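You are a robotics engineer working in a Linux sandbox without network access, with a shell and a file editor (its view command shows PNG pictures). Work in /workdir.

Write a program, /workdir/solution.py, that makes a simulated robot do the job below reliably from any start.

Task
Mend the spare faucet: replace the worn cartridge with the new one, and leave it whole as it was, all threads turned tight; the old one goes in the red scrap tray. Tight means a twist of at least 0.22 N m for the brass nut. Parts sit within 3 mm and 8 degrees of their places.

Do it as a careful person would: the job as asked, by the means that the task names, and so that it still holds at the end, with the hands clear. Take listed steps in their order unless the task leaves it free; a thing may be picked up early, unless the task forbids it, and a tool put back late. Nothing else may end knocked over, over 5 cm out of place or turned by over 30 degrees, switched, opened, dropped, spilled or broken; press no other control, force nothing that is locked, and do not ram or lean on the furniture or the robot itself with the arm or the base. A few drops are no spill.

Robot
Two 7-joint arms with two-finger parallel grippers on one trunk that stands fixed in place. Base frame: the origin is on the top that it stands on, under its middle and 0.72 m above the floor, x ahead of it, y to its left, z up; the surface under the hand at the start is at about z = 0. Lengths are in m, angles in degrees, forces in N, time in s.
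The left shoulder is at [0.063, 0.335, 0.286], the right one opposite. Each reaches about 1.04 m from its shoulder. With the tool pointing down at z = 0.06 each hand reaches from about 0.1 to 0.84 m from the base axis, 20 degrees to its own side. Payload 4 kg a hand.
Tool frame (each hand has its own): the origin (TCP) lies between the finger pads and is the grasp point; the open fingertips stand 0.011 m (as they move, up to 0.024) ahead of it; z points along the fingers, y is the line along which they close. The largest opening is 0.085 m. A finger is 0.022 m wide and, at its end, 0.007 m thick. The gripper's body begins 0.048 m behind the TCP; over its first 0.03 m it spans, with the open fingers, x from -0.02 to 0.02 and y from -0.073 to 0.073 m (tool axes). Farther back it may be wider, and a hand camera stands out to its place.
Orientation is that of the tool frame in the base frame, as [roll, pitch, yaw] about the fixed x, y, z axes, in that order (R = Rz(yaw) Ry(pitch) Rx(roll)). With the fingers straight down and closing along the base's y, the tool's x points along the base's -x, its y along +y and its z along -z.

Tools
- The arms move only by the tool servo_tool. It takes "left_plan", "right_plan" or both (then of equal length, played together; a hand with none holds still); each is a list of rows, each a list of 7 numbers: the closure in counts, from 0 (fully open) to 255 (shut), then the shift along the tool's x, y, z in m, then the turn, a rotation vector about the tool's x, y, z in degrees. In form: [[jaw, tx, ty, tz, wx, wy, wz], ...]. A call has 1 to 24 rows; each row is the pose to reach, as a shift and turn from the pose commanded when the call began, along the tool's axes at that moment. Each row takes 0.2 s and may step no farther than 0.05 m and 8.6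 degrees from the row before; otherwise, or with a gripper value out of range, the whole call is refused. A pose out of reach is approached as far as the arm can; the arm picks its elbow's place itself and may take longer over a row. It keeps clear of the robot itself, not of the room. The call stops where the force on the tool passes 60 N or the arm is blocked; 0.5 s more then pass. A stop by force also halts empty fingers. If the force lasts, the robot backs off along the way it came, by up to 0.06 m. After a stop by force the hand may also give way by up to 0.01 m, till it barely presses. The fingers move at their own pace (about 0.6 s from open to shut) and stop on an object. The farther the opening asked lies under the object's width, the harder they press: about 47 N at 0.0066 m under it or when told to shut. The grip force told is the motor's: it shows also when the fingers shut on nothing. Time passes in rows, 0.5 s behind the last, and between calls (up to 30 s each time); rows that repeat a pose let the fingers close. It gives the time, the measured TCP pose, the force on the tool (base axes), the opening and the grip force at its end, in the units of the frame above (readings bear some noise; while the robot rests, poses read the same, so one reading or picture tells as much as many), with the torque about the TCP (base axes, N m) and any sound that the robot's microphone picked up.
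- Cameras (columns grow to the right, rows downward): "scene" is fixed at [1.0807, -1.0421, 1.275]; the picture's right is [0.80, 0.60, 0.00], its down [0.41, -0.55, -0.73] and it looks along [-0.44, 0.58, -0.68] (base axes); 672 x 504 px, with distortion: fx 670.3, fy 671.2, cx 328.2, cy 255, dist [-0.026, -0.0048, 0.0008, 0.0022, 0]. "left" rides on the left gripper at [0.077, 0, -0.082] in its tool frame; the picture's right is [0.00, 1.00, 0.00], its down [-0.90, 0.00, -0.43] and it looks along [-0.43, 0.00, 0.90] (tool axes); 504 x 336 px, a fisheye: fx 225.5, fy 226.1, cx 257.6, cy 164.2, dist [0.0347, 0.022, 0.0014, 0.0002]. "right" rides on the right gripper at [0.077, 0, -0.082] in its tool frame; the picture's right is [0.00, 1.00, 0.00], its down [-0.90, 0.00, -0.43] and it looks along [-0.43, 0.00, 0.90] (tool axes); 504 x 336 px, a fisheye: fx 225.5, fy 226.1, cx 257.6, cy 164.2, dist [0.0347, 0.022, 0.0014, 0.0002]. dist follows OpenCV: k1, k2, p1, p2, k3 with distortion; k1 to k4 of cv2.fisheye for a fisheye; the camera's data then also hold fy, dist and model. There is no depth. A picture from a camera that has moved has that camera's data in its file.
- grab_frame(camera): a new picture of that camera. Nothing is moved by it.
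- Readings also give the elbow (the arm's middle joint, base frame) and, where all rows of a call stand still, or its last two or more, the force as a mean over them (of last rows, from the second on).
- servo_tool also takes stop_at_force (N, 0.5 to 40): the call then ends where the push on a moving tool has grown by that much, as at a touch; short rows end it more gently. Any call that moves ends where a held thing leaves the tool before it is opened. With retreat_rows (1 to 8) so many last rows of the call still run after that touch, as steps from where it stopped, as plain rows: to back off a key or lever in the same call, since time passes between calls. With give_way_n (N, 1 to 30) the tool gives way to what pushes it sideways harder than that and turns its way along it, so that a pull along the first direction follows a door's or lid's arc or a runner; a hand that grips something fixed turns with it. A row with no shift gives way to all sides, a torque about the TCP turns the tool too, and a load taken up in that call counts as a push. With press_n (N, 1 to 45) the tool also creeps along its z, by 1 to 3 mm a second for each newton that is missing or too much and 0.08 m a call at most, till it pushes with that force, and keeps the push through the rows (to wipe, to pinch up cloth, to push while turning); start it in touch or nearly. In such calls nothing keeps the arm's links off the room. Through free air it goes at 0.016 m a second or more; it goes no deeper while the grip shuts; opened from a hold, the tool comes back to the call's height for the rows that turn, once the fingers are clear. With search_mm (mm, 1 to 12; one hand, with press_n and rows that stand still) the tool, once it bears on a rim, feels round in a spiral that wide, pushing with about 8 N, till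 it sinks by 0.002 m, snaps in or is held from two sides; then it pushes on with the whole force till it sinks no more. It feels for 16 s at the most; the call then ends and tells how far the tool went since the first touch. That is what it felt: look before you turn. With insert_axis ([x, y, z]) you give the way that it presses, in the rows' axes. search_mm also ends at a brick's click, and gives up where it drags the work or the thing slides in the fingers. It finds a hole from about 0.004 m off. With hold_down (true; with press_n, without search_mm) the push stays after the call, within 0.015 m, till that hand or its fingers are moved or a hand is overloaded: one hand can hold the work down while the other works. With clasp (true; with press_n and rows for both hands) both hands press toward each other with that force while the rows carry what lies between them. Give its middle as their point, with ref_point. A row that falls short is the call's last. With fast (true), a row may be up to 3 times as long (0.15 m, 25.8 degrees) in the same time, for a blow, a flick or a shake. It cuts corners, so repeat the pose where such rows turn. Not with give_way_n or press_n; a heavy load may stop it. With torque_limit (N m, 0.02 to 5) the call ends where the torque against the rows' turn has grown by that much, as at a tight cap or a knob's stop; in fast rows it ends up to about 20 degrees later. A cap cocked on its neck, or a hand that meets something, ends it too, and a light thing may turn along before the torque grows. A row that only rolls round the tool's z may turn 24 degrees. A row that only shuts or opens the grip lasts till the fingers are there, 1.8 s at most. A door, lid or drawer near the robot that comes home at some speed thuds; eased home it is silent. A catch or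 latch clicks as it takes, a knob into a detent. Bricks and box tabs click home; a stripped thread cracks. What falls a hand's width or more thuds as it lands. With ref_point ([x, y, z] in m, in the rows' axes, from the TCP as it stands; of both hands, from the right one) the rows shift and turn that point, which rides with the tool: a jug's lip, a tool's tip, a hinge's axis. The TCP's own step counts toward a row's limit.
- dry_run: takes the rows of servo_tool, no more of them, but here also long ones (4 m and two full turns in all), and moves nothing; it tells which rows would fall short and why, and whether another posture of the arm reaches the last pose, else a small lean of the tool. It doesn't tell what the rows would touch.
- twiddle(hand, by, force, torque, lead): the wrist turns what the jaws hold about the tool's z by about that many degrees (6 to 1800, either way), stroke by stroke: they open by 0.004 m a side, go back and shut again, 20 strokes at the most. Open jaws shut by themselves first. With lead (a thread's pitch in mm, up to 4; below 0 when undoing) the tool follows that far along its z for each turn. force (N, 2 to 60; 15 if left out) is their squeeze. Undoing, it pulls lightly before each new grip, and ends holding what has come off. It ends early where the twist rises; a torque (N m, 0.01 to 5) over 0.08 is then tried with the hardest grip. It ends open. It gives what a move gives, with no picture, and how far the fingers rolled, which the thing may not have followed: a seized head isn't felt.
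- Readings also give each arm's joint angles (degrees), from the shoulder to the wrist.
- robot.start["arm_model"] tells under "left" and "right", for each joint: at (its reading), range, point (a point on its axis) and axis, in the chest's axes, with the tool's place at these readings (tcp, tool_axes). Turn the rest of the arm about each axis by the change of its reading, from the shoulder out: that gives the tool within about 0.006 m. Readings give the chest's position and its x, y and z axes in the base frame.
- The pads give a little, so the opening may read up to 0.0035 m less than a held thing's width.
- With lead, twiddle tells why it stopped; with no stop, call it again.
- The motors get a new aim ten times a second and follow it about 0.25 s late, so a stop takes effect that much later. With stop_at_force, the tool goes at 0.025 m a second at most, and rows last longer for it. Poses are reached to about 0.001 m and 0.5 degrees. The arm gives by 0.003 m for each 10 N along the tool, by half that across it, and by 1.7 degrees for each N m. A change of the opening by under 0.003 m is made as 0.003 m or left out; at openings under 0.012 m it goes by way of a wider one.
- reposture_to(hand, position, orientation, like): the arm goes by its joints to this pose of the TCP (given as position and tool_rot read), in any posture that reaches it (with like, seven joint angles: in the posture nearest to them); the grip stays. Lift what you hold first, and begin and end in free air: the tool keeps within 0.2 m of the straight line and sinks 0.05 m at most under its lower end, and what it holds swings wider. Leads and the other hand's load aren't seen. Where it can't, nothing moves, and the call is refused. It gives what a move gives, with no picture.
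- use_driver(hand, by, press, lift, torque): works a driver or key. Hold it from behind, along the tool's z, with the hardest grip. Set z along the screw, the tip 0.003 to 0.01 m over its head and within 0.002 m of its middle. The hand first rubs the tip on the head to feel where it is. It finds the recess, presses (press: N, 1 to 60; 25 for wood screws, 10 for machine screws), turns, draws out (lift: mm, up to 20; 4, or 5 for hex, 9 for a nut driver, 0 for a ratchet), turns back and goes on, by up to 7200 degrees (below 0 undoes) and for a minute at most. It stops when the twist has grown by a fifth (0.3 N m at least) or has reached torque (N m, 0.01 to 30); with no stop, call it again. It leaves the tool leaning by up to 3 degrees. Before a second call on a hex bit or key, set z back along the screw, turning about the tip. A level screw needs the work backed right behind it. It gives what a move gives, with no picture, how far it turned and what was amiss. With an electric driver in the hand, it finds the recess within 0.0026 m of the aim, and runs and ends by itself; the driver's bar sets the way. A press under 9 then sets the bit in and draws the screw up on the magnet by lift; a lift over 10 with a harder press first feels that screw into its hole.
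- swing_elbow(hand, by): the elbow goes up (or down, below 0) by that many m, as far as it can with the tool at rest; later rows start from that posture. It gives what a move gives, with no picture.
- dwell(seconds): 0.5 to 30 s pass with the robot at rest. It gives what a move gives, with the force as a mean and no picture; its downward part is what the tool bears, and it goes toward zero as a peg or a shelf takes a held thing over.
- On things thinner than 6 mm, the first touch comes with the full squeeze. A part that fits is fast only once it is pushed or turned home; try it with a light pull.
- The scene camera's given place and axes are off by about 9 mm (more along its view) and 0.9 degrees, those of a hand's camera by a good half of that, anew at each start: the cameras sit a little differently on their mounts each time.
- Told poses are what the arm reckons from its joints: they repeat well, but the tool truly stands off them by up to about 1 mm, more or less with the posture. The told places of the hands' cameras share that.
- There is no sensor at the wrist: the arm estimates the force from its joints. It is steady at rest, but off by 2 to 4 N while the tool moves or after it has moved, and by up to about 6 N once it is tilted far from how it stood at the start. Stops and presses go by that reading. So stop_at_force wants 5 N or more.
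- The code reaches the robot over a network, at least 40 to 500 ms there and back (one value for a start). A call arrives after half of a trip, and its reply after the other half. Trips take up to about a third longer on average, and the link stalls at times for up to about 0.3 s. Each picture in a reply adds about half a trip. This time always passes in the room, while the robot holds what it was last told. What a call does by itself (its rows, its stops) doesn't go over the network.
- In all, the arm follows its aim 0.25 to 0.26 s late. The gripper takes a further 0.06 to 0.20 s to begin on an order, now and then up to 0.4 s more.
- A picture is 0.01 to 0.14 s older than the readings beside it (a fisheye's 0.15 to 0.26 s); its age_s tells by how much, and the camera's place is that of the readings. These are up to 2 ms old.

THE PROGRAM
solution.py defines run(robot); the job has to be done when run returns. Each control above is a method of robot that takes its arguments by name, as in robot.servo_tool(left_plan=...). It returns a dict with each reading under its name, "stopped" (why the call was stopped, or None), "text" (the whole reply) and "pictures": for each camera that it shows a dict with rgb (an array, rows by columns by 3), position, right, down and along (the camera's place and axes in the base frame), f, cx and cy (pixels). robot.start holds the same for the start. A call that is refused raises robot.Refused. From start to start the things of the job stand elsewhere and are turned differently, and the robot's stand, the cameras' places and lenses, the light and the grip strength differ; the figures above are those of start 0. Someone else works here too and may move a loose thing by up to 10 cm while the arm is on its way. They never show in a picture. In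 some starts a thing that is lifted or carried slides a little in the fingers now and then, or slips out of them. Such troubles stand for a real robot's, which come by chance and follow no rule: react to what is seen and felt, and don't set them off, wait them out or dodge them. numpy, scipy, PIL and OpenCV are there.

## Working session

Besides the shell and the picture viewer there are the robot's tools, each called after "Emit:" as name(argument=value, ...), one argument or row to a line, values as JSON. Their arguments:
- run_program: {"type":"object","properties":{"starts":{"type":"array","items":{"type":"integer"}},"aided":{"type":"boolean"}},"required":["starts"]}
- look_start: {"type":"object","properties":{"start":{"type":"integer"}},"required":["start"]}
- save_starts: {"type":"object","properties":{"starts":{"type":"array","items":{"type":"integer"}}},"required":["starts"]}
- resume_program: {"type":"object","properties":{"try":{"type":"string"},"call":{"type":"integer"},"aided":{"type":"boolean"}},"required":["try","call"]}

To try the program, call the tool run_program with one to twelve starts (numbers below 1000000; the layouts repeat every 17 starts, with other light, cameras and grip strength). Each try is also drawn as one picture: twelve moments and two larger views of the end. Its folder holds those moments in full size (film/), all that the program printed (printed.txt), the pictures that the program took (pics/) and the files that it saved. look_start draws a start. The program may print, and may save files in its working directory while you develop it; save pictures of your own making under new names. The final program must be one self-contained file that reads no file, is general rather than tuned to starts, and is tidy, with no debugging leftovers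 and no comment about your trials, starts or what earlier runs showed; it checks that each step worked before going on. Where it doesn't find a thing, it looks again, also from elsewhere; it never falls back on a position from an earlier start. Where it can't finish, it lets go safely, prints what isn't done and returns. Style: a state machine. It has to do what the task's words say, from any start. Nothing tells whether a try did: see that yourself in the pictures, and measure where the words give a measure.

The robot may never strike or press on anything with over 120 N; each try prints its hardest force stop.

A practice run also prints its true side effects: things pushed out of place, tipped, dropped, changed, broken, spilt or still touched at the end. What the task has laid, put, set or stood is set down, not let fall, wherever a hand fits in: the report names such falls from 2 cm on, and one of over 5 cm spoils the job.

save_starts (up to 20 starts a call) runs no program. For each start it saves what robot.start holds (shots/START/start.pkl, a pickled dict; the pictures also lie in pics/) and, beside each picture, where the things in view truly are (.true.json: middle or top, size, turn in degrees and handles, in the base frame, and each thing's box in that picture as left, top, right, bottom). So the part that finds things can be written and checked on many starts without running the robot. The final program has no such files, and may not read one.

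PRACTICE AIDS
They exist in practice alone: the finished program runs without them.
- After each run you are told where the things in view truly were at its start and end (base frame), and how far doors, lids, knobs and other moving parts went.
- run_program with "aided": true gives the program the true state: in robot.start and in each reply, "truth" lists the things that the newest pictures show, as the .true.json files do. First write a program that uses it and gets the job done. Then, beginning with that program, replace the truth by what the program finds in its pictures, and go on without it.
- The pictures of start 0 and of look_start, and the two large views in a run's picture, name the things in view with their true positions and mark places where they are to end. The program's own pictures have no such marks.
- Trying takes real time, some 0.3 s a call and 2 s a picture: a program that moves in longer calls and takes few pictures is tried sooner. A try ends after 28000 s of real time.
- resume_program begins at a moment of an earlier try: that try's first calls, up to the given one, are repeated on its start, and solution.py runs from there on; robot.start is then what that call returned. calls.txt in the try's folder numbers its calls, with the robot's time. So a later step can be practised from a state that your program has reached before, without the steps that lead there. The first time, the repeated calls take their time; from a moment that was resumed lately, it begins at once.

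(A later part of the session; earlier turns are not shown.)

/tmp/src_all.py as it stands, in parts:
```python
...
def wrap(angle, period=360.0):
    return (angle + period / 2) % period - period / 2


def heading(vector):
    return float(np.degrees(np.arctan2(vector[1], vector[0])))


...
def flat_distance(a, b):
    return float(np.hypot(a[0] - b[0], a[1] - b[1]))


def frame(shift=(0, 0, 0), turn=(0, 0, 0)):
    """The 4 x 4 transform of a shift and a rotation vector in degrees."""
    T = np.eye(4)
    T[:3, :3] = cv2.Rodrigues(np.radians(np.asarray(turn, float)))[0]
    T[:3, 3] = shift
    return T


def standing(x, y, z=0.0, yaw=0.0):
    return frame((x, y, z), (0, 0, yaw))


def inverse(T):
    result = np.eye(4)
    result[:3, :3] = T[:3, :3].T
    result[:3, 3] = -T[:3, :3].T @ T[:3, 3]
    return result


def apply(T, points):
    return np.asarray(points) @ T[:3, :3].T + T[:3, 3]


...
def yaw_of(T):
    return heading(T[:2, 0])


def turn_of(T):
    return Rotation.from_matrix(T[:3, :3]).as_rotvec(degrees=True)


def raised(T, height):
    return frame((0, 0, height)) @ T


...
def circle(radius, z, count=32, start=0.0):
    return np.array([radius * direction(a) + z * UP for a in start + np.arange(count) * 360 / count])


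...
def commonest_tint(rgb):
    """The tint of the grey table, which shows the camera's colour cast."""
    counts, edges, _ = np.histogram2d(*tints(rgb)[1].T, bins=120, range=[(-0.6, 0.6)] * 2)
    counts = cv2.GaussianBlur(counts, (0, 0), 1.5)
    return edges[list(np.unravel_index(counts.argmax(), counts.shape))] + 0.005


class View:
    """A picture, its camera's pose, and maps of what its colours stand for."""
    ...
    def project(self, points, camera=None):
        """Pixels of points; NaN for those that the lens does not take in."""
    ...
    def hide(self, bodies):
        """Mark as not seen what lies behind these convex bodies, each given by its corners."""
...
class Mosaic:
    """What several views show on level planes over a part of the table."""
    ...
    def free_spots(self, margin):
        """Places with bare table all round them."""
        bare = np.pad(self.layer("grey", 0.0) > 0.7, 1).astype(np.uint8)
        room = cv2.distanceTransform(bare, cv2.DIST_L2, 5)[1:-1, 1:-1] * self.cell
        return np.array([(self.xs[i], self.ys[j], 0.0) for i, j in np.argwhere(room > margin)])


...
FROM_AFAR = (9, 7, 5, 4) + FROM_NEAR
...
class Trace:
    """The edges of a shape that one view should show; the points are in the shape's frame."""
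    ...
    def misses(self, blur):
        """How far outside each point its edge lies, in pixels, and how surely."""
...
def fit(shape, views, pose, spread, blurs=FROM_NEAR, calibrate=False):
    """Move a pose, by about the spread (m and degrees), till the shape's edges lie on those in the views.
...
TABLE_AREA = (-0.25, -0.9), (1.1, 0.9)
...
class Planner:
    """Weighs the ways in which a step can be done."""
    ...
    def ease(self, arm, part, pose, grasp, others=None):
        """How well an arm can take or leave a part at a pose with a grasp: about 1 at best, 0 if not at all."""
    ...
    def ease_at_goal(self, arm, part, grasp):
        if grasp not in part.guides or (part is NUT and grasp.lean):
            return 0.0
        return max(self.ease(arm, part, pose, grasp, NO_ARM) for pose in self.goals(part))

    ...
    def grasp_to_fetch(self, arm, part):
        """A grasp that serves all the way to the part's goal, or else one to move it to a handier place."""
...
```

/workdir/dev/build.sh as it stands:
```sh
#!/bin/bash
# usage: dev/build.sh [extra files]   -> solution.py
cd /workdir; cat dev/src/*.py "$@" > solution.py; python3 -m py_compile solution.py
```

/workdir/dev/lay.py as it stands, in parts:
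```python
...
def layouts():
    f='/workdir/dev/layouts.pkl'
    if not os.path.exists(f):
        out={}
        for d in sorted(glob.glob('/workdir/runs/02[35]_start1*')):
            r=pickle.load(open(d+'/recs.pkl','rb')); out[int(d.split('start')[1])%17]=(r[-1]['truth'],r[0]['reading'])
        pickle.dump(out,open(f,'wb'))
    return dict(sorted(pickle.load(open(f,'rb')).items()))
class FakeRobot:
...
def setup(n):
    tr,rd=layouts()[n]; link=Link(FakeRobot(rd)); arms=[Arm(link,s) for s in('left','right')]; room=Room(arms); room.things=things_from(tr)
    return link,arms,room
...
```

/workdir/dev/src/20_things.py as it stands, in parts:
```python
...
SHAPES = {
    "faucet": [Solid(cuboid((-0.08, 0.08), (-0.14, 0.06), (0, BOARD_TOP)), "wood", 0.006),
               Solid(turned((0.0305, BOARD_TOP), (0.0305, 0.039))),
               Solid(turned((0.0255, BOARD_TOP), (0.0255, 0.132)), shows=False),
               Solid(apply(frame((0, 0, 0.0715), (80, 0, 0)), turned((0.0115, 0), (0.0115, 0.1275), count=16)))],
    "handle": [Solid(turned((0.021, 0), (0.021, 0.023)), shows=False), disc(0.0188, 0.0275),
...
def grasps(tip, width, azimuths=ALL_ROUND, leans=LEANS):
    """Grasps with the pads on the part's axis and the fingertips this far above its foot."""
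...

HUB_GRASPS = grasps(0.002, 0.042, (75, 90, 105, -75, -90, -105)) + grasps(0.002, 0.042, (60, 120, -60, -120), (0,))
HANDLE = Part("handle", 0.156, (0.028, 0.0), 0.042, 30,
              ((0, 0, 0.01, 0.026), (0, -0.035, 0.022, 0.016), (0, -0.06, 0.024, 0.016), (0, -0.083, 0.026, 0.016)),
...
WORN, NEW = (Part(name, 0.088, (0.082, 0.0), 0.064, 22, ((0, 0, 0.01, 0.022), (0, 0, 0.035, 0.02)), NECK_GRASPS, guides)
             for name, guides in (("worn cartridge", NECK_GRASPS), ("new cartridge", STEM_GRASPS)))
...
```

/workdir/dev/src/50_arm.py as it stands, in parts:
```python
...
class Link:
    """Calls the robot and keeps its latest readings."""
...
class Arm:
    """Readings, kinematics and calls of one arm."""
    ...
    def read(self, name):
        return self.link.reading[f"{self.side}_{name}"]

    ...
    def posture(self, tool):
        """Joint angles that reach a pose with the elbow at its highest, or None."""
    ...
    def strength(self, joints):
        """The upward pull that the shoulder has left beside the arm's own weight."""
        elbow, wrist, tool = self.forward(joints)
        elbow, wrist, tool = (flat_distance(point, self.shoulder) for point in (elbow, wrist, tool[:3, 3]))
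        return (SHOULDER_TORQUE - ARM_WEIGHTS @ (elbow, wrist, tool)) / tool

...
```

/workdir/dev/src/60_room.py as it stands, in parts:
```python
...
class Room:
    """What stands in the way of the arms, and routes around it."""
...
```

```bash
            worker.rise(home + part.lift)
            if not self.eyes.sits_well(worker):
                break
        worker.held.is_true = False
        raise Trouble(f"the {part.name} does not go in")

    def screw_on(self):
        worker = self.worker
        start = self.goal @ worker.held.grasp.pose
        for x, y, _ in PECKS:
            worker.settle(raised(nudged(start, (x, y, 0, 0, 0, 0)), NUT.lift - 0.008))
            worker.touch(start[2, 3], 7)
            self.check_grip(worker.held.grasp)
            if worker.height < start[2, 3] + 0.015:
                break
            worker.rise(start[2, 3] + NUT.lift)
        else:
            raise Trouble("the nut does not go on")
        worker.roll(STROKE, advance=PITCH * STROKE / 360, torque_limit=TIGHT, press_n=6)
        yaw = yaw_of(worker.pose @ inverse(worker.held.grasp.pose))
        worker.ease_off()
        self.leave_on_faucet()
        self.room.things["nut"] = standing(*self.goal[:3, 3], yaw)
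        return self.tighten

    def tighten(self):
        worker = self.worker
        place = place_of(self.room.seat(NUT) @ NUT_FLATS.pose)
        azimuth = self.planner.stroke_azimuth(worker, yaw_of(self.room.things["nut"]), 60) + STROKE
        self.hover_over_faucet(pointing_down(place + (NUT.lift - 0.007) * UP, azimuth))
        worker.set_jaws(STROKE_OPENING)
        self.descend(pointing_down(place + THREAD * UP, azimuth))
        for stroke in range(1, 16):
            self.grip_flats(pointing_down(place + max(THREAD - stroke * PITCH * STROKE / 360, 0) * UP, azimuth))
            stopped = worker.roll(STROKE, advance=PITCH * STROKE / 360, torque_limit=TIGHT)["stopped"]
            if stopped:
                self.room.things["nut"] = standing(*self.room.seat(NUT)[:3, 3], yaw_of(worker.pose))
                worker.set_jaws(STROKE_OPENING)
                worker.rise(place[2] + NUT.lift - 0.007)
                return self.check_seat
            worker.set_jaws(STROKE_OPENING)
            worker.unhindered(worker.roll(-STROKE))
        self.to_remove.append(NUT)
        raise Trouble("the nut does not take the thread")

    def check_seat(self):
        """Feel whether the part just fitted is as low as it was, and press it home where it is not."""
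        worker, part = self.worker, self.to_place[0]
        proud = self.feel_top(part) - self.tops[part.seat]
        for force in () if part is NUT else (30, 38, 45):
            if proud > 0.0006:
                worker.press(force)
                worker.lift(0.004 + force * GIVE)
                worker.touch(worker.height - 0.01)
                proud = worker.height - self.tops[part.seat]
        worker.rise(self.upright_pose()[2, 3])
        if abs(proud) > 0.0012:
            self.to_remove.append(part)
            raise Trouble(f"the {part.name} stands {proud * 1000:.1f} mm off its seat")
        self.to_place.pop(0)
        self.regrips = 0
        return self.decide

    # ---- ending

    def finish(self):
        self.worker.set_jaws(WIDEST)
        self.room.travel(self.worker, rest_pose(self.worker))
        print("The faucet is mended.")

    def recover(self):
        return None

    def give_up(self):
        return None

    # ---- steps that several states share

    def expect(self, name, tolerance):
        if not self.eyes.confirm(self.worker, name, tolerance):
            self.unsure.add(name)
            raise Trouble(f"the {name} is not in its place")

    def upright_pose(self):
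        """The worker's pose straight over the faucet."""
        azimuth = self.planner.stroke_azimuth(self.worker, 0, 30) + STROKE / 2
        return pointing_down(place_of(self.room.things["faucet"]) + 0.225 * UP, azimuth)

    def hover_upright(self):
        self.hover_over_faucet(self.upright_pose())

    def hover_over_faucet(self, pose):
        if not self.worker.held and self.worker.opening < WIDEST:
            self.worker.set_jaws(WIDEST)
        self.room.travel(self.worker, pose)
        self.expect("faucet", 0.0018)

    def feel_top(self, part):
        """The tool's height with the fingertips on top of a part on the faucet."""
        worker, (top, opening) = self.worker, part.top
        height = part.seat + top + fingertip_reach(opening)
        self.hover_upright()
        worker.set_jaws(opening)
        worker.settle(raised(self.upright_pose(), min(height + 0.025 - 0.225, 0)))
        if not worker.touch(height - 0.008):
            raise Trouble(f"the {part.name} is not felt on the faucet")
        return worker.height

    def descend(self, pose):
        """Bring the open jaws down round a part."""
        self.worker.settle(raised(pose, min(self.worker.height - pose[2, 3], 0.04)))
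        if self.worker.touch(pose[2, 3], 10) and self.worker.height > pose[2, 3] + 0.003:
            raise Trouble("the fingers met something on their way down")
        self.worker.settle(pose)

    def grip(self, part, pose, grasp):
        self.worker.set_jaws(grasp.width + SPARE_OPENING)
        self.descend(pose @ grasp.pose)
        self.worker.set_jaws(0)
        self.check_grip(grasp)

    def grip_flats(self, pose):
        self.worker.settle(pose)
        self.worker.set_jaws(0)
        self.check_grip(NUT_FLATS)

    def check_grip(self, grasp):
        if abs(self.worker.width - grasp.width) > 0.003:
            raise Trouble(f"the jaws are {self.worker.width * 1000:.1f} mm apart, not {grasp.width * 1000:.1f} mm")

    def lift_clear(self, part, pose, grasp):
        self.worker.held = Held(part, grasp)
        del self.room.things[part.name]
        self.worker.rise(hover(part, pose, grasp)[2, 3])
        self.check_grip(grasp)

    def let_go(self, pose):
        """Open the jaws, leaving the part at a pose, and rise."""
        part, grasp = self.worker.held.part, self.worker.held.grasp
        self.worker.set_jaws(grasp.width + SPARE_OPENING)
        self.worker.held = None
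        self.room.put(part.name, pose)
        self.worker.rise(hover(part, pose, grasp)[2, 3])

    def leave_on_faucet(self):
        self.room.mounted.append(self.worker.held.part)
        self.let_go(self.goal)

    def set_down(self, pose):
        worker = self.worker
        part, grasp = worker.held.part, worker.held.grasp
        tool = pose @ grasp.pose
        self.room.travel(worker, hover(part, pose, grasp))
        worker.glide(raised(tool, 0.025))
        if not worker.touch(tool[2, 3] - 0.008, 6):
            raise Trouble(f"nothing is felt under the {part.name}")
        self.check_grip(grasp)
        self.let_go(pose)
        worker.set_jaws(WIDEST)
        self.expect(part.name, 0.005)


def run(robot):
    Job(robot).run()
E
python3 - <<'E'
p='/workdir/dev/src/50_arm.py'; s=open(p).read()
s=s.replace('''        self.load = np.empty((0, 4))
''','''        self.held = None
''').replace('''    @property
    def joints(self):''','''    @property
    def load(self):
        return load_of(self.held.part, self.held.grasp) if self.held else NO_LOAD

    @property
    def joints(self):''').replace('GIVE = 0.0003\n','GIVE = 0.0003\nNO_LOAD = np.empty((0, 4))\n')
s=s.replace('''class Link:''','''@dataclass
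class Held:
    part: Part
    grasp: Grasp
    is_true: bool = True    # the part sits in the jaws as the grasp says


def load_of(part, grasp):
    """Spheres that cover a part, in the frame of the tool that holds it."""
    return moved_spheres(inverse(grasp.pose), np.array(part.spheres))


class Link:''')
open(p,'w').write(s)
p='/workdir/dev/src/80_plan.py'; s=open(p).read()
s=s.replace('''def load_of(part, grasp):
    return moved_spheres(inverse(grasp.pose), np.array(part.spheres))


''','').replace('load=arm.load[:0]','load=NO_LOAD')
open(p,'w').write(s)
p='/workdir/dev/src/20_things.py'; s=open(p).read()
s=s.replace('(0.022, 0.027), 0.068','(0.022, 0.029), 0.068').replace('LEANS = (0, 10, -10, 20, -20, -32, 32, -45, 45)','LEANS = (0, 10, -10, 20, -20, -32, 32, -45)')
open(p,'w').write(s)
E
cat > dev/debug.py <<'E'


# ---- development wrapper (not part of the final program)
import pickle, time, sys, traceback
TRUE={'faucet':('spare faucet body',(0,0.04)),'handle':('chrome handle',(0,0.0355)),'dome':('chrome dome',(0,0)),'nut':('brass nut',(0,0)),
      'new cartridge':('new cartridge',(-0.001,0)),'worn cartridge':('worn cartridge',(-0.001,0)),'leaflet':('faucet leaflet',(0,0)),'red tray':('red scrap tray',(0,0))}
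D=dict(truth={},fresh=[],recs=[],log=[],job=None,state='')
def _true(name):
    k,off=TRUE[name]; t=D['truth'].get(k)
    return None if t is None else standing(*t['centre'][:2],t['foot_top_z'][0],t['yaw'])@frame((*off,0))
def _err(name,pose):
    T=_true(name)
    if T is None or pose is None: return ''
    d=inverse(T)@pose; return 'err[%.1f %.1f %.1f|%.1f]'%(*(d[:3,3]*1000),yaw_of(d))+(' TILT%d'%D['truth'][TRUE[name][0]]['tilt'] if D['truth'][TRUE[name][0]].get('tilt',0)>4 else '')
def L(*a): D['log'].append('%6.1f '%D['job'].link.reading['time_s']+' '.join(str(x) for x in a))
def _wrap(cls,name):
    def deco(f):
        old=getattr(cls,name)
        def g(self,*a,**k): return f(old,self,*a,**k)
        g.__name__=name; setattr(cls,name,g); return f
    return deco
@_wrap(Link,'call')
def _(old,s,tool,**a):
    r=old(s,tool,**a); tr={t['name']:t for t in r.get('truth') or []}; D['truth'].update(tr); D['n']=D.get('n',0)+1
    if tr: D['fresh']=list(tr)
    side=a.get('hand') or ('left' if 'left_plan' in a else 'right' if 'right_plan' in a else None)
    if side:
        opt={k:v for k,v in a.items() if k in('stop_at_force','press_n','torque_limit','search_mm')}
        L('     #%d'%D['n'],tool[:5],side[0],opt or '',np.round(r[side+'_position'],4).tolist(),'az %.1f'%r[side+'_tool_rot'][2],'F',np.round(r[side+'_wrist_force']).tolist(),'Mz',r[side+'_moment'][2],'w',r[side+'_grip_width'],r.get('heard') or '',(r['stopped'] or '')[:110])
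    return r
@_wrap(Eyes,'grab')
def _(old,s,camera,subjects=()):
    r=old(s,camera,subjects); j=D['job']
    D['recs'].append(dict(tag=D['state'],subjects=subjects,camera=camera,picture=r[1],covers=[c.astype(np.float32) for c in r[2]],cast=s.casts.get(camera),mount=s.mounts.get(camera,np.eye(4)),things=dict(s.room.things),n=D.get('n'),
        held=[(a.side,a.held.part.name,a.held.grasp.pose) for a in s.room.arms if a.held],reading={k:v for k,v in s.link.reading.items() if k not in('pictures','truth','text','arm_model')},truth=dict(D['truth']),fresh=list(D['fresh'])))
    return r
_agreement=agreement; AG=[]
def agreement(*a):
    r=_agreement(*a); AG.append(r); return r
def _ag(): s=' '.join('%.2f'%a for a in AG[-8:]); AG.clear(); return 'ag '+s
@_wrap(Eyes,'calibrate')
def _(old,s,arm):
    try: old(s,arm)
    finally: L('  calibrate',arm.side,_err('faucet',s.room.things['faucet']),_ag())
@_wrap(Eyes,'locate')
def _(old,s,name,views,*a):
    AG.clear(); r=old(s,name,views,*a); L('  locate',name,len(views),_err(name,r) if r is not None else 'NONE',_ag(),'rec',len(D['recs'])); return r
@_wrap(Eyes,'confirm')
def _(old,s,arm,name,tol):
    AG.clear(); r=old(s,arm,name,tol); L('  confirm',name,r,_err(name,s.room.things[name]),_ag(),'rec',len(D['recs'])-1); return r
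@_wrap(Eyes,'sits_well')
def _(old,s,arm):
    AG.clear(); r=old(s,arm); h=arm.held; L('  sits_well',h.part.name,r,_err(h.part.name,arm.pose@inverse(h.grasp.pose)),_ag(),'lean',h.grasp.lean,'az %.0f'%yaw_of(h.grasp.pose),'rec',len(D['recs'])-1); return r
@_wrap(Job,'feel_top')
def _(old,s,part):
    r=old(s,part); L('  top',part.name,'%.4f'%r,'was %.4f'%s.tops.get(part.seat,0)); return r
for _n in [n for n in ('survey choose_worker look_again hold_board release_board take_off unscrew pull_off park fetch deliver scrap push_in screw_on tighten check_seat finish recover give_up check_result set_upright hand_over').split() if hasattr(Job,n)]:
    @_wrap(Job,_n)
    def _(old,s,_n=_n):
        D['state']=_n; L(_n.upper(),'cpu %.0f'%time.process_time())
        try: return old(s)
        except Trouble as t: L('  TROUBLE',t); raise
def run(robot):
    D.update(truth={},fresh=[],recs=[],log=[],n=0); job=D['job']=Job(robot)
    try: job.run()
    except Exception: print(traceback.format_exc()[-700:])
    finally:
        print('t %.0f calls %d cpu %.0f worker %s troubles %d'%(job.link.reading['time_s'],D['n'],time.process_time(),job.worker.side,job.troubles))
        pickle.dump(D['recs'],open('recs.pkl','wb')); open('log.txt','w').write('\n'.join(D['log'])+'\n')
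E
dev/build.sh dev/debug.py && cat > /tmp/w.py <<'E'
import sys,time; sys.path.insert(0,'/workdir/dev')
from lay import *
import glob,pickle
for n in range(17):
    link,arms,room=setup(n); th=room.things; room.things={}
    for k,v in th.items():
        if k!='handle': room.put(k,v)
    xs,ys=np.meshgrid(np.arange(0,0.8,0.01),np.arange(-0.6,0.6,0.01)); room.bare_spots=np.c_[xs.ravel(),ys.ravel(),0*xs.ravel()]
    for a in arms: put(a,rest_pose(a))
    P=Planner(room); t=time.time(); f=[P.fitness(a) for a in arms]; w=arms[int(np.argmax(f))]; t=time.time()-t
    out=[]
    for part in (HANDLE,DOME,WORN):
        room.mounted=[p for p in (WORN,NUT,DOME,HANDLE) if p.seat<=part.seat]
        for p in PARTS.values():
            if p.seat>part.seat: room.things.pop(p.name,None)
        g=P.grasp_to_pull(w,part); out.append('%s lean %d str %.0f'%(part.name[:4],g.lean,w.strength(w.posture(room.things[part.name]@g.pose))))
    print(n,np.round(f,2),w.side,'d %.2f'%flat_distance(w.shoulder,th['faucet'][:3,3]),'%.1fs'%t,out)
E
python3 /tmp/w.py
```

```text
0 [0.68 0.96] right d 0.57 0.3s ['hand lean 20 str 30', 'dome lean 0 str 25', 'worn lean 0 str 25']
1 [0.7 1.5] right d 0.25 0.3s ['hand lean 0 str 113', 'dome lean 0 str 111', 'worn lean 0 str 112']
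2 [1.   1.42] right d 0.26 0.3s ['hand lean 0 str 111', 'dome lean 0 str 109', 'worn lean 0 str 109']
3 [0.   0.66] right d 0.66 0.1s ['hand lean -32 str 23', 'dome lean -20 str 21', 'worn lean -20 str 21']
4 [1.43 1.07] left d 0.31 0.2s ['hand lean 0 str 86', 'dome lean 0 str 85', 'worn lean 0 str 85']
5 [0.   0.72] right d 0.66 0.2s ['hand lean 10 str 16', 'dome lean -32 str 23', 'worn lean -20 str 20']
6 [0.97 1.27] right d 0.26 0.2s ['hand lean 0 str 108', 'dome lean 0 str 106', 'worn lean 0 str 106']
7 [1.25 1.01] left d 0.38 0.2s ['hand lean 0 str 61', 'dome lean 0 str 60', 'worn lean 0 str 60']
8 [0.81 0.71] left d 0.64 0.3s ['hand lean -32 str 24', 'dome lean -20 str 22', 'worn lean -10 str 20']
9 [0.83 1.5 ] right d 0.29 0.3s ['hand lean 0 str 96', 'dome lean 0 str 94', 'worn lean 0 str 94']
10 [0.   0.62] right d 0.68 0.1s ['hand lean 32 str 19', 'dome lean -32 str 22', 'worn lean -32 str 22']
11 [0.67 1.09] right d 0.56 0.3s ['hand lean 20 str 29', 'dome lean 0 str 26', 'worn lean 0 str 26']
12 [0.   0.64] right d 0.67 0.1s ['hand lean 20 str 18', 'dome lean -32 str 22', 'worn lean -20 str 20']
13 [1.3  0.67] left d 0.35 0.3s ['hand lean 0 str 70', 'dome lean 0 str 69', 'worn lean 0 str 69']
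14 [0.   1.07] right d 0.40 0.1s ['hand lean 0 str 54', 'dome lean 0 str 54', 'worn lean 10 str 52']
15 [0.  1.2] right d 0.52 0.1s ['hand lean 0 str 32', 'dome lean 0 str 32', 'worn lean 0 str 32']
16 [0.   0.86] right d 0.56 0.1s ['hand lean -10 str 30', 'dome lean 0 str 27', 'worn lean 0 str 27']
```

```bash
cd /workdir; cat > /tmp/w2.py <<'E'
import sys,time; sys.path.insert(0,'/workdir/dev')
from lay import *
for n in (3,5,8,10,12,0,11,16):
    link,arms,room=setup(n); th=room.things; w=arms[1]; F=th['faucet']
    to_sh=wrap(heading(w.shoulder-F[:3,3])-yaw_of(F))
    print(n,'d %.2f'%flat_distance(w.shoulder,F[:3,3]),'shoulder dir in faucet frame %.0f (lever -90)'%to_sh, {k:np.round(apply(inverse(standing(*F[:2,3],0,heading(w.shoulder-F[:3,3]))),v[:3,3])[:2],2).tolist() for k,v in th.items() if k in('red tray','white tray','leaflet')})
    for lean in (-20,-32,-45,-60):
        row=[]
        for az in range(0,360,15):
            g,=grasps(0.002,0.042,(az,),(lean,)); j=w.posture(raised(F,0.156)@g.pose)
            if j is not None and w.strength(j)>17: row.append('%d:%.0f'%(wrap(az),w.strength(j)))
        if n in(3,5,8,10,12): print('   ',lean,*row)
E
python3 /tmp/w2.py; grep -h -A1 "^pull" runs/03[0-2]*/printed.txt runs/029*/printed.txt | grep -v '^--' | grep -E "pull|tug" | cut -c1-110 | sort | head -60
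```

```text
3 d 0.66 shoulder dir in faucet frame -126 (lever -90) {'leaflet': [0.04, -0.33], 'white tray': [0.42, -0.12], 'red tray': [0.26, -0.01]}
    -20 0:18 15:20 30:21 45:21 60:21 75:21 90:20 105:19 120:17 -15:17
    -32 0:20 15:22 30:23 45:24 60:24 75:23 90:22 105:20 120:18 -15:17
    -45 0:20 15:23 30:25 45:26 60:26 75:25 90:23 105:21 120:18 -15:17
    -60 0:20 15:23 30:25 75:26 90:23 105:20 120:17
5 d 0.66 shoulder dir in faucet frame 169 (lever -90) {'leaflet': [0.05, -0.35], 'white tray': [0.43, -0.12], 'red tray': [0.22, -0.13]}
    -20 0:21 15:20 30:19 45:18 -75:17 -60:19 -45:20 -30:20 -15:21
    -32 0:23 15:22 30:21 45:19 -75:18 -60:20 -45:22 -30:23 -15:24
    -45 0:25 15:24 30:22 45:19 -75:18 -60:21 -45:23 -30:25 -15:26
    -60 0:26 15:25 30:22 45:19 -75:17 -60:21 -45:23 -30:26
8 d 0.65 shoulder dir in faucet frame -155 (lever -90) {'leaflet': [-0.0, -0.25], 'white tray': [0.42, -0.11], 'red tray': [0.33, 0.01]}
    -20 0:22 15:22 30:22 45:22 60:21 75:20 90:19 105:17 -45:18 -30:20 -15:21
    -32 0:24 15:25 30:25 45:25 60:23 75:21 90:19 -45:18 -30:21 -15:23
    -45 0:26 15:27 30:27 45:26 60:25 75:22 90:19 -45:18 -30:21 -15:24
    -60 0:26 45:27 60:25 75:22 90:19 -45:17 -30:21 -15:24
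10 d 0.68 shoulder dir in faucet frame -148 (lever -90) {'leaflet': [0.09, -0.34], 'white tray': [0.47, -0.15], 'red tray': [0.33, -0.09]}
    -20 0:18 15:19 30:19 45:19 60:19 75:18 -15:17
    -32 0:20 15:22 30:22 45:22 60:21 75:19 90:17 -15:19
    -45 0:22 15:23 30:24 45:24 60:22 75:20 90:18 -15:20
    -60 0:22 15:24 45:25 60:23 75:20 90:17 -15:20
12 d 0.67 shoulder dir in faucet frame -160 (lever -90) {'leaflet': [0.13, -0.3], 'white tray': [0.51, -0.17], 'red tray': [0.34, -0.13]}
    -20 0:20 15:20 30:20 45:20 60:19 75:18 -30:18 -15:19
    -32 0:23 15:23 30:23 45:22 60:21 75:19 -45:17 -30:19 -15:21
    -45 0:24 15:25 30:25 45:24 60:22 75:19 -45:17 -30:20 -15:23
    -60 0:25 45:25 60:22 75:19 -30:20 -15:23
0 d 0.57 shoulder dir in faucet frame -131 (lever -90) {'leaflet': [0.06, -0.39], 'white tray': [0.39, -0.15], 'red tray': [0.24, -0.03]}
11 d 0.56 shoulder dir in faucet frame 164 (lever -90) {'leaflet': [-0.06, -0.32], 'white tray': [0.37, -0.14], 'red tray': [0.19, -0.15]}
16 d 0.56 shoulder dir in faucet frame -131 (lever -90) {'leaflet': [0.03, -0.31], 'white tray': [0.47, -0.18], 'red tray': [0.3, -0.13]}
pull dome 10:0.0/-10 12:20.0/-0 pop 
pull dome 10:0.1/-11 12:12.6/-0 pop 
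pull dome 16:0.1/-16 18:12.1/0 pop 
pull dome 6:0.0/-6 10:0.0/-10 14:17.0/0 pop z 0.1716 F [-1. -1.  0.] w 0.0496 
pull dome 6:0.0/-7 10:16.0/-0 pop z 0.1713 F [ 1.  1. -0.] w 0.0504 
pull dome 6:4.4/-1 8:13.7/0 None 
pull dome 6:7.3/0 10:27.5/1 None z 0.1826 F [-1. -0.  1.] w 0.0504 
pull dome 6:7.6/-1 8:20.4/-1 None 
pull dome 6:7.8/-0 8:20.1/-2 None 
pull handle 10:0.0/-10 14:0.0/-13 18:21.7/-1 pop z 0.2004 F [-1.  0. -1.] w 0.0420 
pull handle 14:0.0/-12 18:0.1/-13 22:0.4/0 None z 0.1787 F [-1.  2.  0.] w 0.0419  hand): the arm was blocked;
pull handle 14:0.0/-14 16:19.4/-1 pop 
pull handle 14:0.0/-14 18:0.0/-18 22:21.4/-1 pop z 0.2000 F [-1.  0. -1.] w 0.0422 
pull handle 14:11.5/0 16:42.4/-1 None 
pull handle 14:8.7/-1 16:27.6/-2 None 
pull handle 16:0.0/-15 18:23.5/-2 pop 
pull handle 16:0.0/-16 18:13.6/-0 pop 
pull handle 16:0.0/-17 18:14.8/-0 pop 
pull handle 18:0.0/-17 20:29.2/-0 pop 
pull handle 24:0.0/-25 26:18.9/-3 pop 
pull worn cartridge 10:0.4/-9 14:4.0/-11 18:14.8/-10 None z 0.1733 F [ -0.  -1. -10.] w 0.0240 
pull worn cartridge 16:2.7/-14 18:12.6/2 None 
pull worn cartridge 16:4.9/-14 18:12.4/-8 None 
pull worn cartridge 16:6.5/-13 18:14.2/-13 None 
pull worn cartridge 20:11.9/-15 22:24.8/-13 None 
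pull worn cartridge 6:1.3/-6 10:5.8/-7 14:13.1/-7 None z 0.1712 F [ 1. -0. -7.] w 0.0241 
```

```bash
cd /workdir; python3 - <<'E'
p='/workdir/dev/src/20_things.py'; s=open(p).read()
s=s.replace('''HUB_GRASPS = grasps(0.002, 0.042, (75, 90, 105, -75, -90, -105)) + grasps(0.002, 0.042, (60, 120, -60, -120), (0,))
''','''HUB_GRASPS = (grasps(0.002, 0.042, (75, 90, 105, -75, -90, -105)) + grasps(0.002, 0.042, (60, 120), (0, 20, 32))
              + grasps(0.002, 0.042, (-60, -120), (0, -20, -32, -45)))
''')
open(p,'w').write(s)
E
dev/build.sh dev/debug.py
```

```text
(no output)
```

Emit:
run_program(
  starts=[138,142],
  aided=true,
)

```text
start 138: the program ran to its end; ended at 118 s after 40 calls; force stops 0; side effects: fct body is still touched; picture: runs/034_start138/film.png
truly, at the start (base frame, m): spare faucet body middle [0.208, -0.155, 0.066], turned -86.0 degrees; new cartridge middle [0.171, 0.217, 0.045], turned -104.0 degrees; chrome dome middle [0.248, -0.153, 0.143], turned -86.0 degrees; chrome handle middle [0.212, -0.155, 0.173], turned -86.0 degrees; fct scrap top [0.136, 0.059, 0.004], turned -85.0 degrees; faucet leaflet middle [0.494, 0.084, 0.133], turned -105.0 degrees
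truly, at the end (base frame, m): spare faucet body middle [0.208, -0.156, 0.066], turned -86.0 degrees; new cartridge middle [0.171, 0.217, 0.045], turned -104.0 degrees; chrome dome middle [0.248, -0.153, 0.143], turned -86.0 degrees; chrome handle middle [0.212, -0.155, 0.173], turned -86.0 degrees; fct scrap top [0.136, 0.059, 0.004], turned -85.0 degrees; red scrap tray middle [0.136, 0.059, 0.018], turned -85.0 degrees; faucet leaflet middle [0.494, 0.084, 0.133], turned -105.0 degrees; white spares tray middle [0.171, 0.218, 0.006], turned -104.0 degrees
pull_off: the faucet is not in its place
t 118 calls 40 cpu 4 worker right troubles 1

start 142: the program ran to its end; ended at 4396 s after 1887 calls; force stops 0; side effects: none; picture: runs/034_start142/film.png
truly, at the start (base frame, m): spare faucet body middle [0.227, -0.124, 0.066], turned -137.0 degrees; new cartridge middle [0.189, 0.321, 0.045], turned -78.0 degrees; chrome dome middle [0.254, -0.153, 0.143], turned -137.0 degrees; chrome handle middle [0.23, -0.127, 0.173], turned -137.0 degrees; fct scrap top [0.155, 0.144, 0.004], turned -36.0 degrees; faucet leaflet middle [0.547, -0.01, 0.133], turned -76.0 degrees; red scrap tray middle [0.155, 0.144, 0.018], turned -36.0 degrees
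truly, at the end (base frame, m): spare faucet body middle [0.227, -0.126, 0.066], turned -137.0 degrees; new cartridge middle [0.307, 0.004, 0.019], turned 60.0 degrees; brass nut middle [0.34, -0.371, 0.011], turned -68.0 degrees; chrome dome middle [0.46, -0.3, 0.011], turned -176.0 degrees; chrome handle middle [0.384, -0.242, 0.017], turned -25.0 degrees; worn cartridge middle [0.149, 0.141, 0.045], turned 152.0 degrees; fct scrap top [0.155, 0.144, 0.004], turned -36.0 degrees; faucet leaflet middle [0.547, -0.01, 0.133], turned -76.0 degrees; red scrap tray middle [0.155, 0.144, 0.018], turned -36.0 degrees; white spares tray middle [0.189, 0.322, 0.006], turned -78.0 degrees
fetch: the right arm was stopped: stopped in row 9 (right hand): the held thing left the tool; the commanded pose is now the measured one
t 4396 calls 1887 cpu 64 worker right troubles 50
```

```bash
cd /workdir; grep -v '#' runs/034_start138/log.txt | cut -c1-170; echo; grep -v '#' runs/034_start142/log.txt | head -90 | cut -c1-170
```

```text
   0.0 SURVEY cpu 0
  52.4 CHOOSE_WORKER cpu 3
  79.2   calibrate right err[0.4 -0.5 0.0|0.0] ag 0.69 0.73 0.69 0.66 0.75 0.82 0.78 0.68
  79.2 HOLD_BOARD cpu 4
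  88.3   confirm faucet True err[0.4 -0.5 0.0|0.0] ag 0.77 rec 11
  96.2   confirm faucet True err[0.4 -0.5 0.0|0.0] ag 0.76 rec 12
 103.9 TAKE_OFF cpu 4
 106.2   confirm faucet True err[-0.6 -0.5 0.0|0.0] ag 0.73 rec 13
 110.4   top handle 0.2062 was 0.0000
 112.0 PULL_OFF cpu 4
 118.2   confirm faucet False err[-0.6 -0.5 0.0|0.0] ag 0.71 rec 14
 118.2   TROUBLE the faucet is not in its place
 118.2 RECOVER cpu 4

   0.0 SURVEY cpu 0
  56.4 CHOOSE_WORKER cpu 3
  85.3   calibrate right err[0.5 0.8 0.0|-0.7] ag 0.81 0.70 0.69 0.69 0.83 0.75 0.76 0.77
  85.3 HOLD_BOARD cpu 4
  94.8   confirm faucet True err[0.5 0.8 0.0|-0.7] ag 0.81 rec 11
 103.5   confirm faucet True err[0.5 0.8 0.0|-0.7] ag 0.79 rec 12
 112.7 TAKE_OFF cpu 4
 115.2   confirm faucet True err[0.5 0.8 0.0|-0.7] ag 0.73 rec 13
 120.2   top handle 0.2068 was 0.0000
 122.2 PULL_OFF cpu 4
 131.4   confirm faucet True err[0.5 0.8 0.0|-0.7] ag 0.75 rec 14
 164.8 PARK cpu 4
 185.6   confirm handle True err[1.0 0.3 0.0|-0.5] ag 0.77 rec 15
 185.6 TAKE_OFF cpu 5
 190.3   confirm faucet True err[-0.1 0.1 0.0|-0.7] ag 0.73 rec 16
 199.0   top dome 0.1780 was 0.0000
 201.3 PULL_OFF cpu 5
 211.1   confirm faucet True err[-0.1 0.1 0.0|-0.7] ag 0.77 rec 17
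 238.4 PARK cpu 5
 253.6   confirm dome True err[-0.0 -0.0 0.0|0.6] ag 0.81 rec 18
 253.6 TAKE_OFF cpu 5
 264.1   confirm faucet True err[-0.1 0.1 0.0|-0.7] ag 0.73 rec 19
 271.3   top nut 0.1697 was 0.0000
 273.7 UNSCREW cpu 5
 280.5   confirm faucet True err[-0.1 0.1 0.0|-0.7] ag 0.79 rec 20
 413.4 PULL_OFF cpu 6
 420.4   confirm faucet True err[-0.8 -0.7 0.0|-0.7] ag 0.75 rec 21
 436.2 PARK cpu 6
 451.6   confirm nut True err[-0.9 0.4 0.0|120.2] ag 0.73 rec 22
 451.6 TAKE_OFF cpu 6
 457.9   confirm faucet True err[-0.8 -0.7 0.0|-0.7] ag 0.73 rec 23
 464.7   top worn cartridge 0.1940 was 0.0000
 466.7 PULL_OFF cpu 6
 477.3   confirm faucet True err[-0.8 -0.7 0.0|-0.7] ag 0.77 rec 24
 508.3 RELEASE_BOARD cpu 7
 521.3 DELIVER cpu 7
 521.3 SCRAP cpu 7
 536.3   confirm red tray True err[-1.7 -6.2 0.0|-174.0] ag 0.61 rec 25
 548.4   confirm worn cartridge True err[-0.4 0.4 0.0|-2.0] ag 0.61 rec 26
 548.4 FETCH cpu 7
 575.2   locate new cartridge 2 err[-0.7 0.9 0.0|1.5] ag 0.60 0.56 rec 29
 581.4   confirm new cartridge True err[-0.7 0.9 0.0|1.5] ag 0.53 rec 29
 593.5 DELIVER cpu 7
 593.5 PARK cpu 8
 612.3   confirm new cartridge True err[-1.2 0.3 0.0|-0.5] ag 0.63 rec 30
 612.3 FETCH cpu 8
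 649.2   locate new cartridge 4 err[-0.8 0.1 4.0|2.5] ag 0.50 0.63 0.57 0.38 rec 35
 664.0   confirm new cartridge True err[-0.8 0.1 4.0|2.5] ag 0.68 rec 35
 678.0 DELIVER cpu 9
 678.0 PARK cpu 10
 690.0   confirm new cartridge True err[-0.5 1.6 0.0|-0.8] ag 0.70 rec 36
 690.0 FETCH cpu 10
 726.5   locate new cartridge 4 err[-1.0 0.7 4.0|2.8] ag 0.49 0.63 0.56 0.39 rec 41
 741.0   confirm new cartridge True err[-1.0 0.7 4.0|2.8] ag 0.65 rec 41
 753.3 DELIVER cpu 10
 753.3 PARK cpu 11
 765.1   confirm new cartridge True err[-0.9 -0.5 0.0|0.7] ag 0.66 rec 42
 765.1 FETCH cpu 11
 801.8   locate new cartridge 4 err[-1.0 0.1 4.0|3.4] ag 0.50 0.61 0.55 0.39 rec 47
 816.2   confirm new cartridge True err[-1.0 0.1 4.0|3.4] ag 0.67 rec 47
 834.9 DELIVER cpu 11
 834.9 PARK cpu 12
 847.4   confirm new cartridge True err[-0.2 0.8 0.0|-0.1] ag 0.66 rec 48
 847.4 FETCH cpu 12
 884.1   locate new cartridge 4 err[-0.5 0.4 4.0|2.9] ag 0.51 0.60 0.53 0.40 rec 53
 898.5   confirm new cartridge True err[-0.5 0.4 4.0|2.9] ag 0.66 rec 53
 915.7 DELIVER cpu 13
 915.7 PARK cpu 13
 927.8   confirm new cartridge True err[0.0 -0.1 0.0|-0.9] ag 0.66 rec 54
 927.8 FETCH cpu 13
 965.1   locate new cartridge 4 err[-0.2 0.1 4.0|3.9] ag 0.52 0.53 0.55 0.37 rec 59
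 979.1   confirm new cartridge True err[-0.2 0.1 4.0|3.9] ag 0.66 rec 59
 991.0 DELIVER cpu 14
 991.0 PARK cpu 14
1003.1   confirm new cartridge True err[0.0 -0.1 0.0|-1.4] ag 0.70 rec 60
1003.1 FETCH cpu 14
1040.0   locate new cartridge 4 err[0.0 0.2 4.0|3.4] ag 0.44 0.63 0.54 0.37 rec 65
1053.8   confirm new cartridge True err[0.0 0.2 4.0|3.4] ag 0.68 rec 65
1065.9 DELIVER cpu 15
1065.9 PARK cpu 15
1077.9   confirm new cartridge True err[0.0 1.0 0.0|-0.2] ag 0.67 rec 66
1077.9 FETCH cpu 16
1115.6   locate new cartridge 4 err[0.0 0.8 4.0|2.8] ag 0.50 0.61 0.58 0.36 rec 71
1129.2   confirm new cartridge True err[0.0 0.8 4.0|2.8] ag 0.68 rec 71
1143.0 DELIVER cpu 16
1143.0 PARK cpu 17
1154.9   confirm new cartridge True err[-1.0 0.1 0.0|-0.0] ag 0.71 rec 72
1154.9 FETCH cpu 17
1192.2   locate new cartridge 4 err[-0.3 0.1 4.0|2.7] ag 0.49 0.62 0.55 0.44 rec 77
1205.6   confirm new cartridge True err[-0.3 0.1 4.0|2.7] ag 0.66 rec 77
```

```bash
cd /workdir; cat > dev/recs.py <<'E'
import sys; sys.path.insert(0,'/workdir/dev')
from tools import *
from lay import *
TRUE={'faucet':('spare faucet body',(0,0.04)),'handle':('chrome handle',(0,0.0355)),'dome':('chrome dome',(0,0)),'nut':('brass nut',(0,0)),
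      'new cartridge':('new cartridge',(-0.001,0)),'worn cartridge':('worn cartridge',(-0.001,0)),'leaflet':('faucet leaflet',(0,0)),'red tray':('red scrap tray',(0,0))}
def load(run): return pickle.load(open(glob.glob('/workdir/runs/%s*/recs.pkl'%run)[0],'rb'))
def true(r,name):
    k,off=TRUE[name]; t=r['truth'][k]
    return standing(*t['centre'][:2],t['foot_top_z'][0],t['yaw'])@frame((*off,0))
def view(r,mount=None):
    v=View(r['picture'],r['cast'] if r['cast'] is not None else commonest_tint(r['picture']['rgb'])); v.camera=v.told@(r['mount'] if mount is None else mount); v.hide([c.astype(float) for c in r['covers']]); v.rec=r
    if r['camera']!='scene':
        rd=r['reading']; s=r['camera']; v.tool=frame(rd[s+'_position']); v.tool[:3,:3]=Rotation.from_euler('xyz',rd[s+'_tool_rot'],degrees=True).as_matrix()
    return v
def world(R,k,mounted=()):
    r=R[k]; link=Link(FakeRobot({**layouts()[0][1],**r['reading']})); arms=[Arm(link,s) for s in('left','right')]; room=Room(arms); room.things=dict(r['things']); room.mounted=list(mounted)
    room.bare_spots=Mosaic([view(x) for x in R[:7]],*TABLE_AREA,0.01).free_spots(0.05)
    return link,arms,room
def diff(A,B):
    d=inverse(A)@B; return np.r_[d[:3,3]*1000,turn_of(d)]
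def fmt(x): return ' '.join('%5.1f'%a for a in x)
def draw(shape,v,pose,half=None,size=500,centre=None,label='',marks=True):
    t=Trace(shape,v,pose); P=t.pixels
    c=(P.min(0)+P.max(0))/2 if centre is None else v.project(apply(pose,centre)); half=half or (P.max(0)-P.min(0)).max()/2+8; sc=size/2/half
    M=np.float32([[sc,0,size/2-sc*c[0]],[0,sc,size/2-sc*c[1]]]); im=cv2.warpAffine(np.ascontiguousarray(v.picture['rgb']),M,(size,size),flags=cv2.INTER_CUBIC)
    m,w=t.misses(1.0)
    for p,ww in zip(P,w) if marks else ():
        q=M@np.r_[p,1]; cv2.circle(im,tuple((q*16).astype(int)),20,(int(255*(1-ww)),int(255*ww),255*(ww<0.5).item()),-1,cv2.LINE_AA,4)
    cv2.putText(im,label,(3,12),0,0.45,(255,255,0),1); return im
E
cat > /tmp/d1.py <<'E'
import sys; sys.path.insert(0,'/workdir/dev')
from recs import *
R=load('034_start142'); link,arms,room=world(R,35); P=Planner(room); w=arms[1]
print(room.things.keys())
pose=room.things['new cartridge']
for g in NEW.guides[:12]: print(g.lean,'%.0f'%yaw_of(g.pose),'%.2f %.2f'%(P.ease(w,NEW,pose,g),P.ease_at_goal(w,NEW,g)))
g=P.grasp_to_fetch(w,NEW); print(g.lean,yaw_of(g.pose),g.width)
R=load('034_start138')
for k in (11,12,13,14):
    v=view(R[k]); F=R[k]['things']['faucet']; print(k,fmt(diff(F,fit(SHAPES['faucet'],[v],F,(0.01,0.01,0,0,0,5),FROM_AFAR))),'|',fmt(diff(F,fit(SHAPES['faucet'],[v],F,(0.003,0.003,0,0,0,2)))), 'az %.0f'%wrap(yaw_of(v.tool)-yaw_of(F)))
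E
python3 /tmp/d1.py; grep -A14 -m1 " 548.4 FETCH" runs/034_start142/log.txt | cut -c1-150; grep -A12 -m1 "581.4   confirm" runs/034_start142/log.txt | cut -c1-150
```

```text
dict_keys(['leaflet', 'red tray', 'faucet', 'white tray', 'handle', 'dome', 'nut', 'worn cartridge', 'new cartridge'])
0 0 0.92 0.00
0 90 1.00 1.00
0 180 1.00 1.00
0 -90 1.00 1.00
10 0 0.90 0.00
10 90 0.90 0.90
10 180 0.90 0.90
10 -90 0.90 0.90
-10 0 0.78 0.00
-10 90 0.90 0.90
-10 180 0.90 0.81
-10 -90 0.90 0.90
0 90.0 0.01
11   0.2  -1.4   0.0   0.0   0.0  -0.1 |   0.2  -1.4   0.0   0.0   0.0  -0.1 az 116
12   0.3  -1.5   0.0   0.0   0.0  -0.2 |   0.3  -1.5   0.0   0.0   0.0  -0.2 az 116
13   0.9  -1.2   0.0   0.0   0.0  -0.8 |   0.9  -1.2   0.0   0.0   0.0  -0.8 az 146
14   0.2  -1.9   0.0   0.0   0.0  -0.2 |   0.2  -1.9   0.0   0.0   0.0  -0.2 az 75
 548.4 FETCH cpu 7
 550.5      #235 repos r  [0.1516, 0.1404, 0.2208] az -150.1 F [-1.0, 1.0, 0.0] Mz -0.04 w 0.0851  
 564.4      #236 repos r  [0.2431, 0.2528, 0.2198] az -57.1 F [-0.0, 1.0, 1.0] Mz -0.03 w 0.0851  
 566.2      #237 repos r  [0.2434, 0.2532, 0.12] az -57.1 F [0.0, 1.0, 1.0] Mz 0.01 w 0.0851  
 568.4      #239 repos r  [0.2432, 0.2528, 0.2201] az -57.1 F [-0.0, 0.0, 1.0] Mz -0.17 w 0.0851  
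 573.8      #240 repos r  [0.2561, 0.325, 0.2203] az 32.7 F [0.0, 2.0, 1.0] Mz -0.03 w 0.0851  
 575.2      #241 repos r  [0.2641, 0.3539, 0.1202] az 32.7 F [-0.0, 1.0, 1.0] Mz -0.05 w 0.0851  
 575.2   locate new cartridge 2 err[-0.7 0.9 0.0|1.5] ag 0.60 0.56 rec 29
 577.3      #243 repos r  [0.2552, 0.3253, 0.2205] az 32.7 F [-0.0, 2.0, 2.0] Mz -0.03 w 0.0851  
 579.6      #244 repos r  [0.1915, 0.3236, 0.2196] az 13.7 F [-0.0, -0.0, -0.0] Mz 0.05 w 0.0851  
 581.4      #245 repos r  [0.1917, 0.3233, 0.161] az 13.7 F [-0.0, 1.0, 1.0] Mz -0.08 w 0.0851  
 581.4   confirm new cartridge True err[-0.7 0.9 0.0|1.5] ag 0.53 rec 29
 583.7      #247 servo r  [0.1918, 0.3233, 0.1603] az 13.7 F [-0.0, 1.0, 1.0] Mz -0.08 w 0.0337  
 585.7      #248 servo r  [0.1911, 0.3234, 0.1308] az 13.2 F [-0.0, 1.0, 1.0] Mz 0.09 w 0.0337  
 589.3      #249 servo r {'stop_at_force': 10} [0.1913, 0.3236, 0.0901] az 13.1 F [0.0, 2.0, 1.0] Mz 0.04 w 0.0337  
 581.4   confirm new cartridge True err[-0.7 0.9 0.0|1.5] ag 0.53 rec 29
 583.7      #247 servo r  [0.1918, 0.3233, 0.1603] az 13.7 F [-0.0, 1.0, 1.0] Mz -0.08 w 0.0337  
 585.7      #248 servo r  [0.1911, 0.3234, 0.1308] az 13.2 F [-0.0, 1.0, 1.0] Mz 0.09 w 0.0337  
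 589.3      #249 servo r {'stop_at_force': 10} [0.1913, 0.3236, 0.0901] az 13.1 F [0.0, 2.0, 1.0] Mz 0.04 w 0.0337  
 590.9      #250 servo r  [0.1914, 0.3237, 0.0904] az 13.1 F [0.0, 2.0, 1.0] Mz 0.01 w 0.01  
 593.5      #251 servo r  [0.1913, 0.3234, 0.1611] az 13.1 F [0.0, 2.0, -2.0] Mz -0.06 w 0.01  
 593.5 DELIVER cpu 7
 593.5 PARK cpu 8
 595.9      #252 repos r  [0.1893, 0.3136, 0.2194] az 13.2 F [0.0, 2.0, 0.0] Mz 0.07 w 0.01  
 600.1      #253 repos r  [0.3623, -0.031, 0.2199] az -20.3 F [0.0, 3.0, -1.0] Mz 0.0 w 0.01  
 601.6      #254 repos r  [0.3617, -0.0307, 0.1564] az -20.7 F [-1.0, 0.0, -0.0] Mz -0.06 w 0.01  
 603.4      #255 servo r  [0.3614, -0.0306, 0.1111] az -20.1 F [0.0, 1.0, -1.0] Mz 0.13 w 0.01  
 606.4      #256 servo r {'stop_at_force': 6} [0.3613, -0.0312, 0.0864] az -20.1 F [-1.0, 2.0, 1.0] Mz -0.04 w 0.01  stopped in row 11 (right hand): t
```

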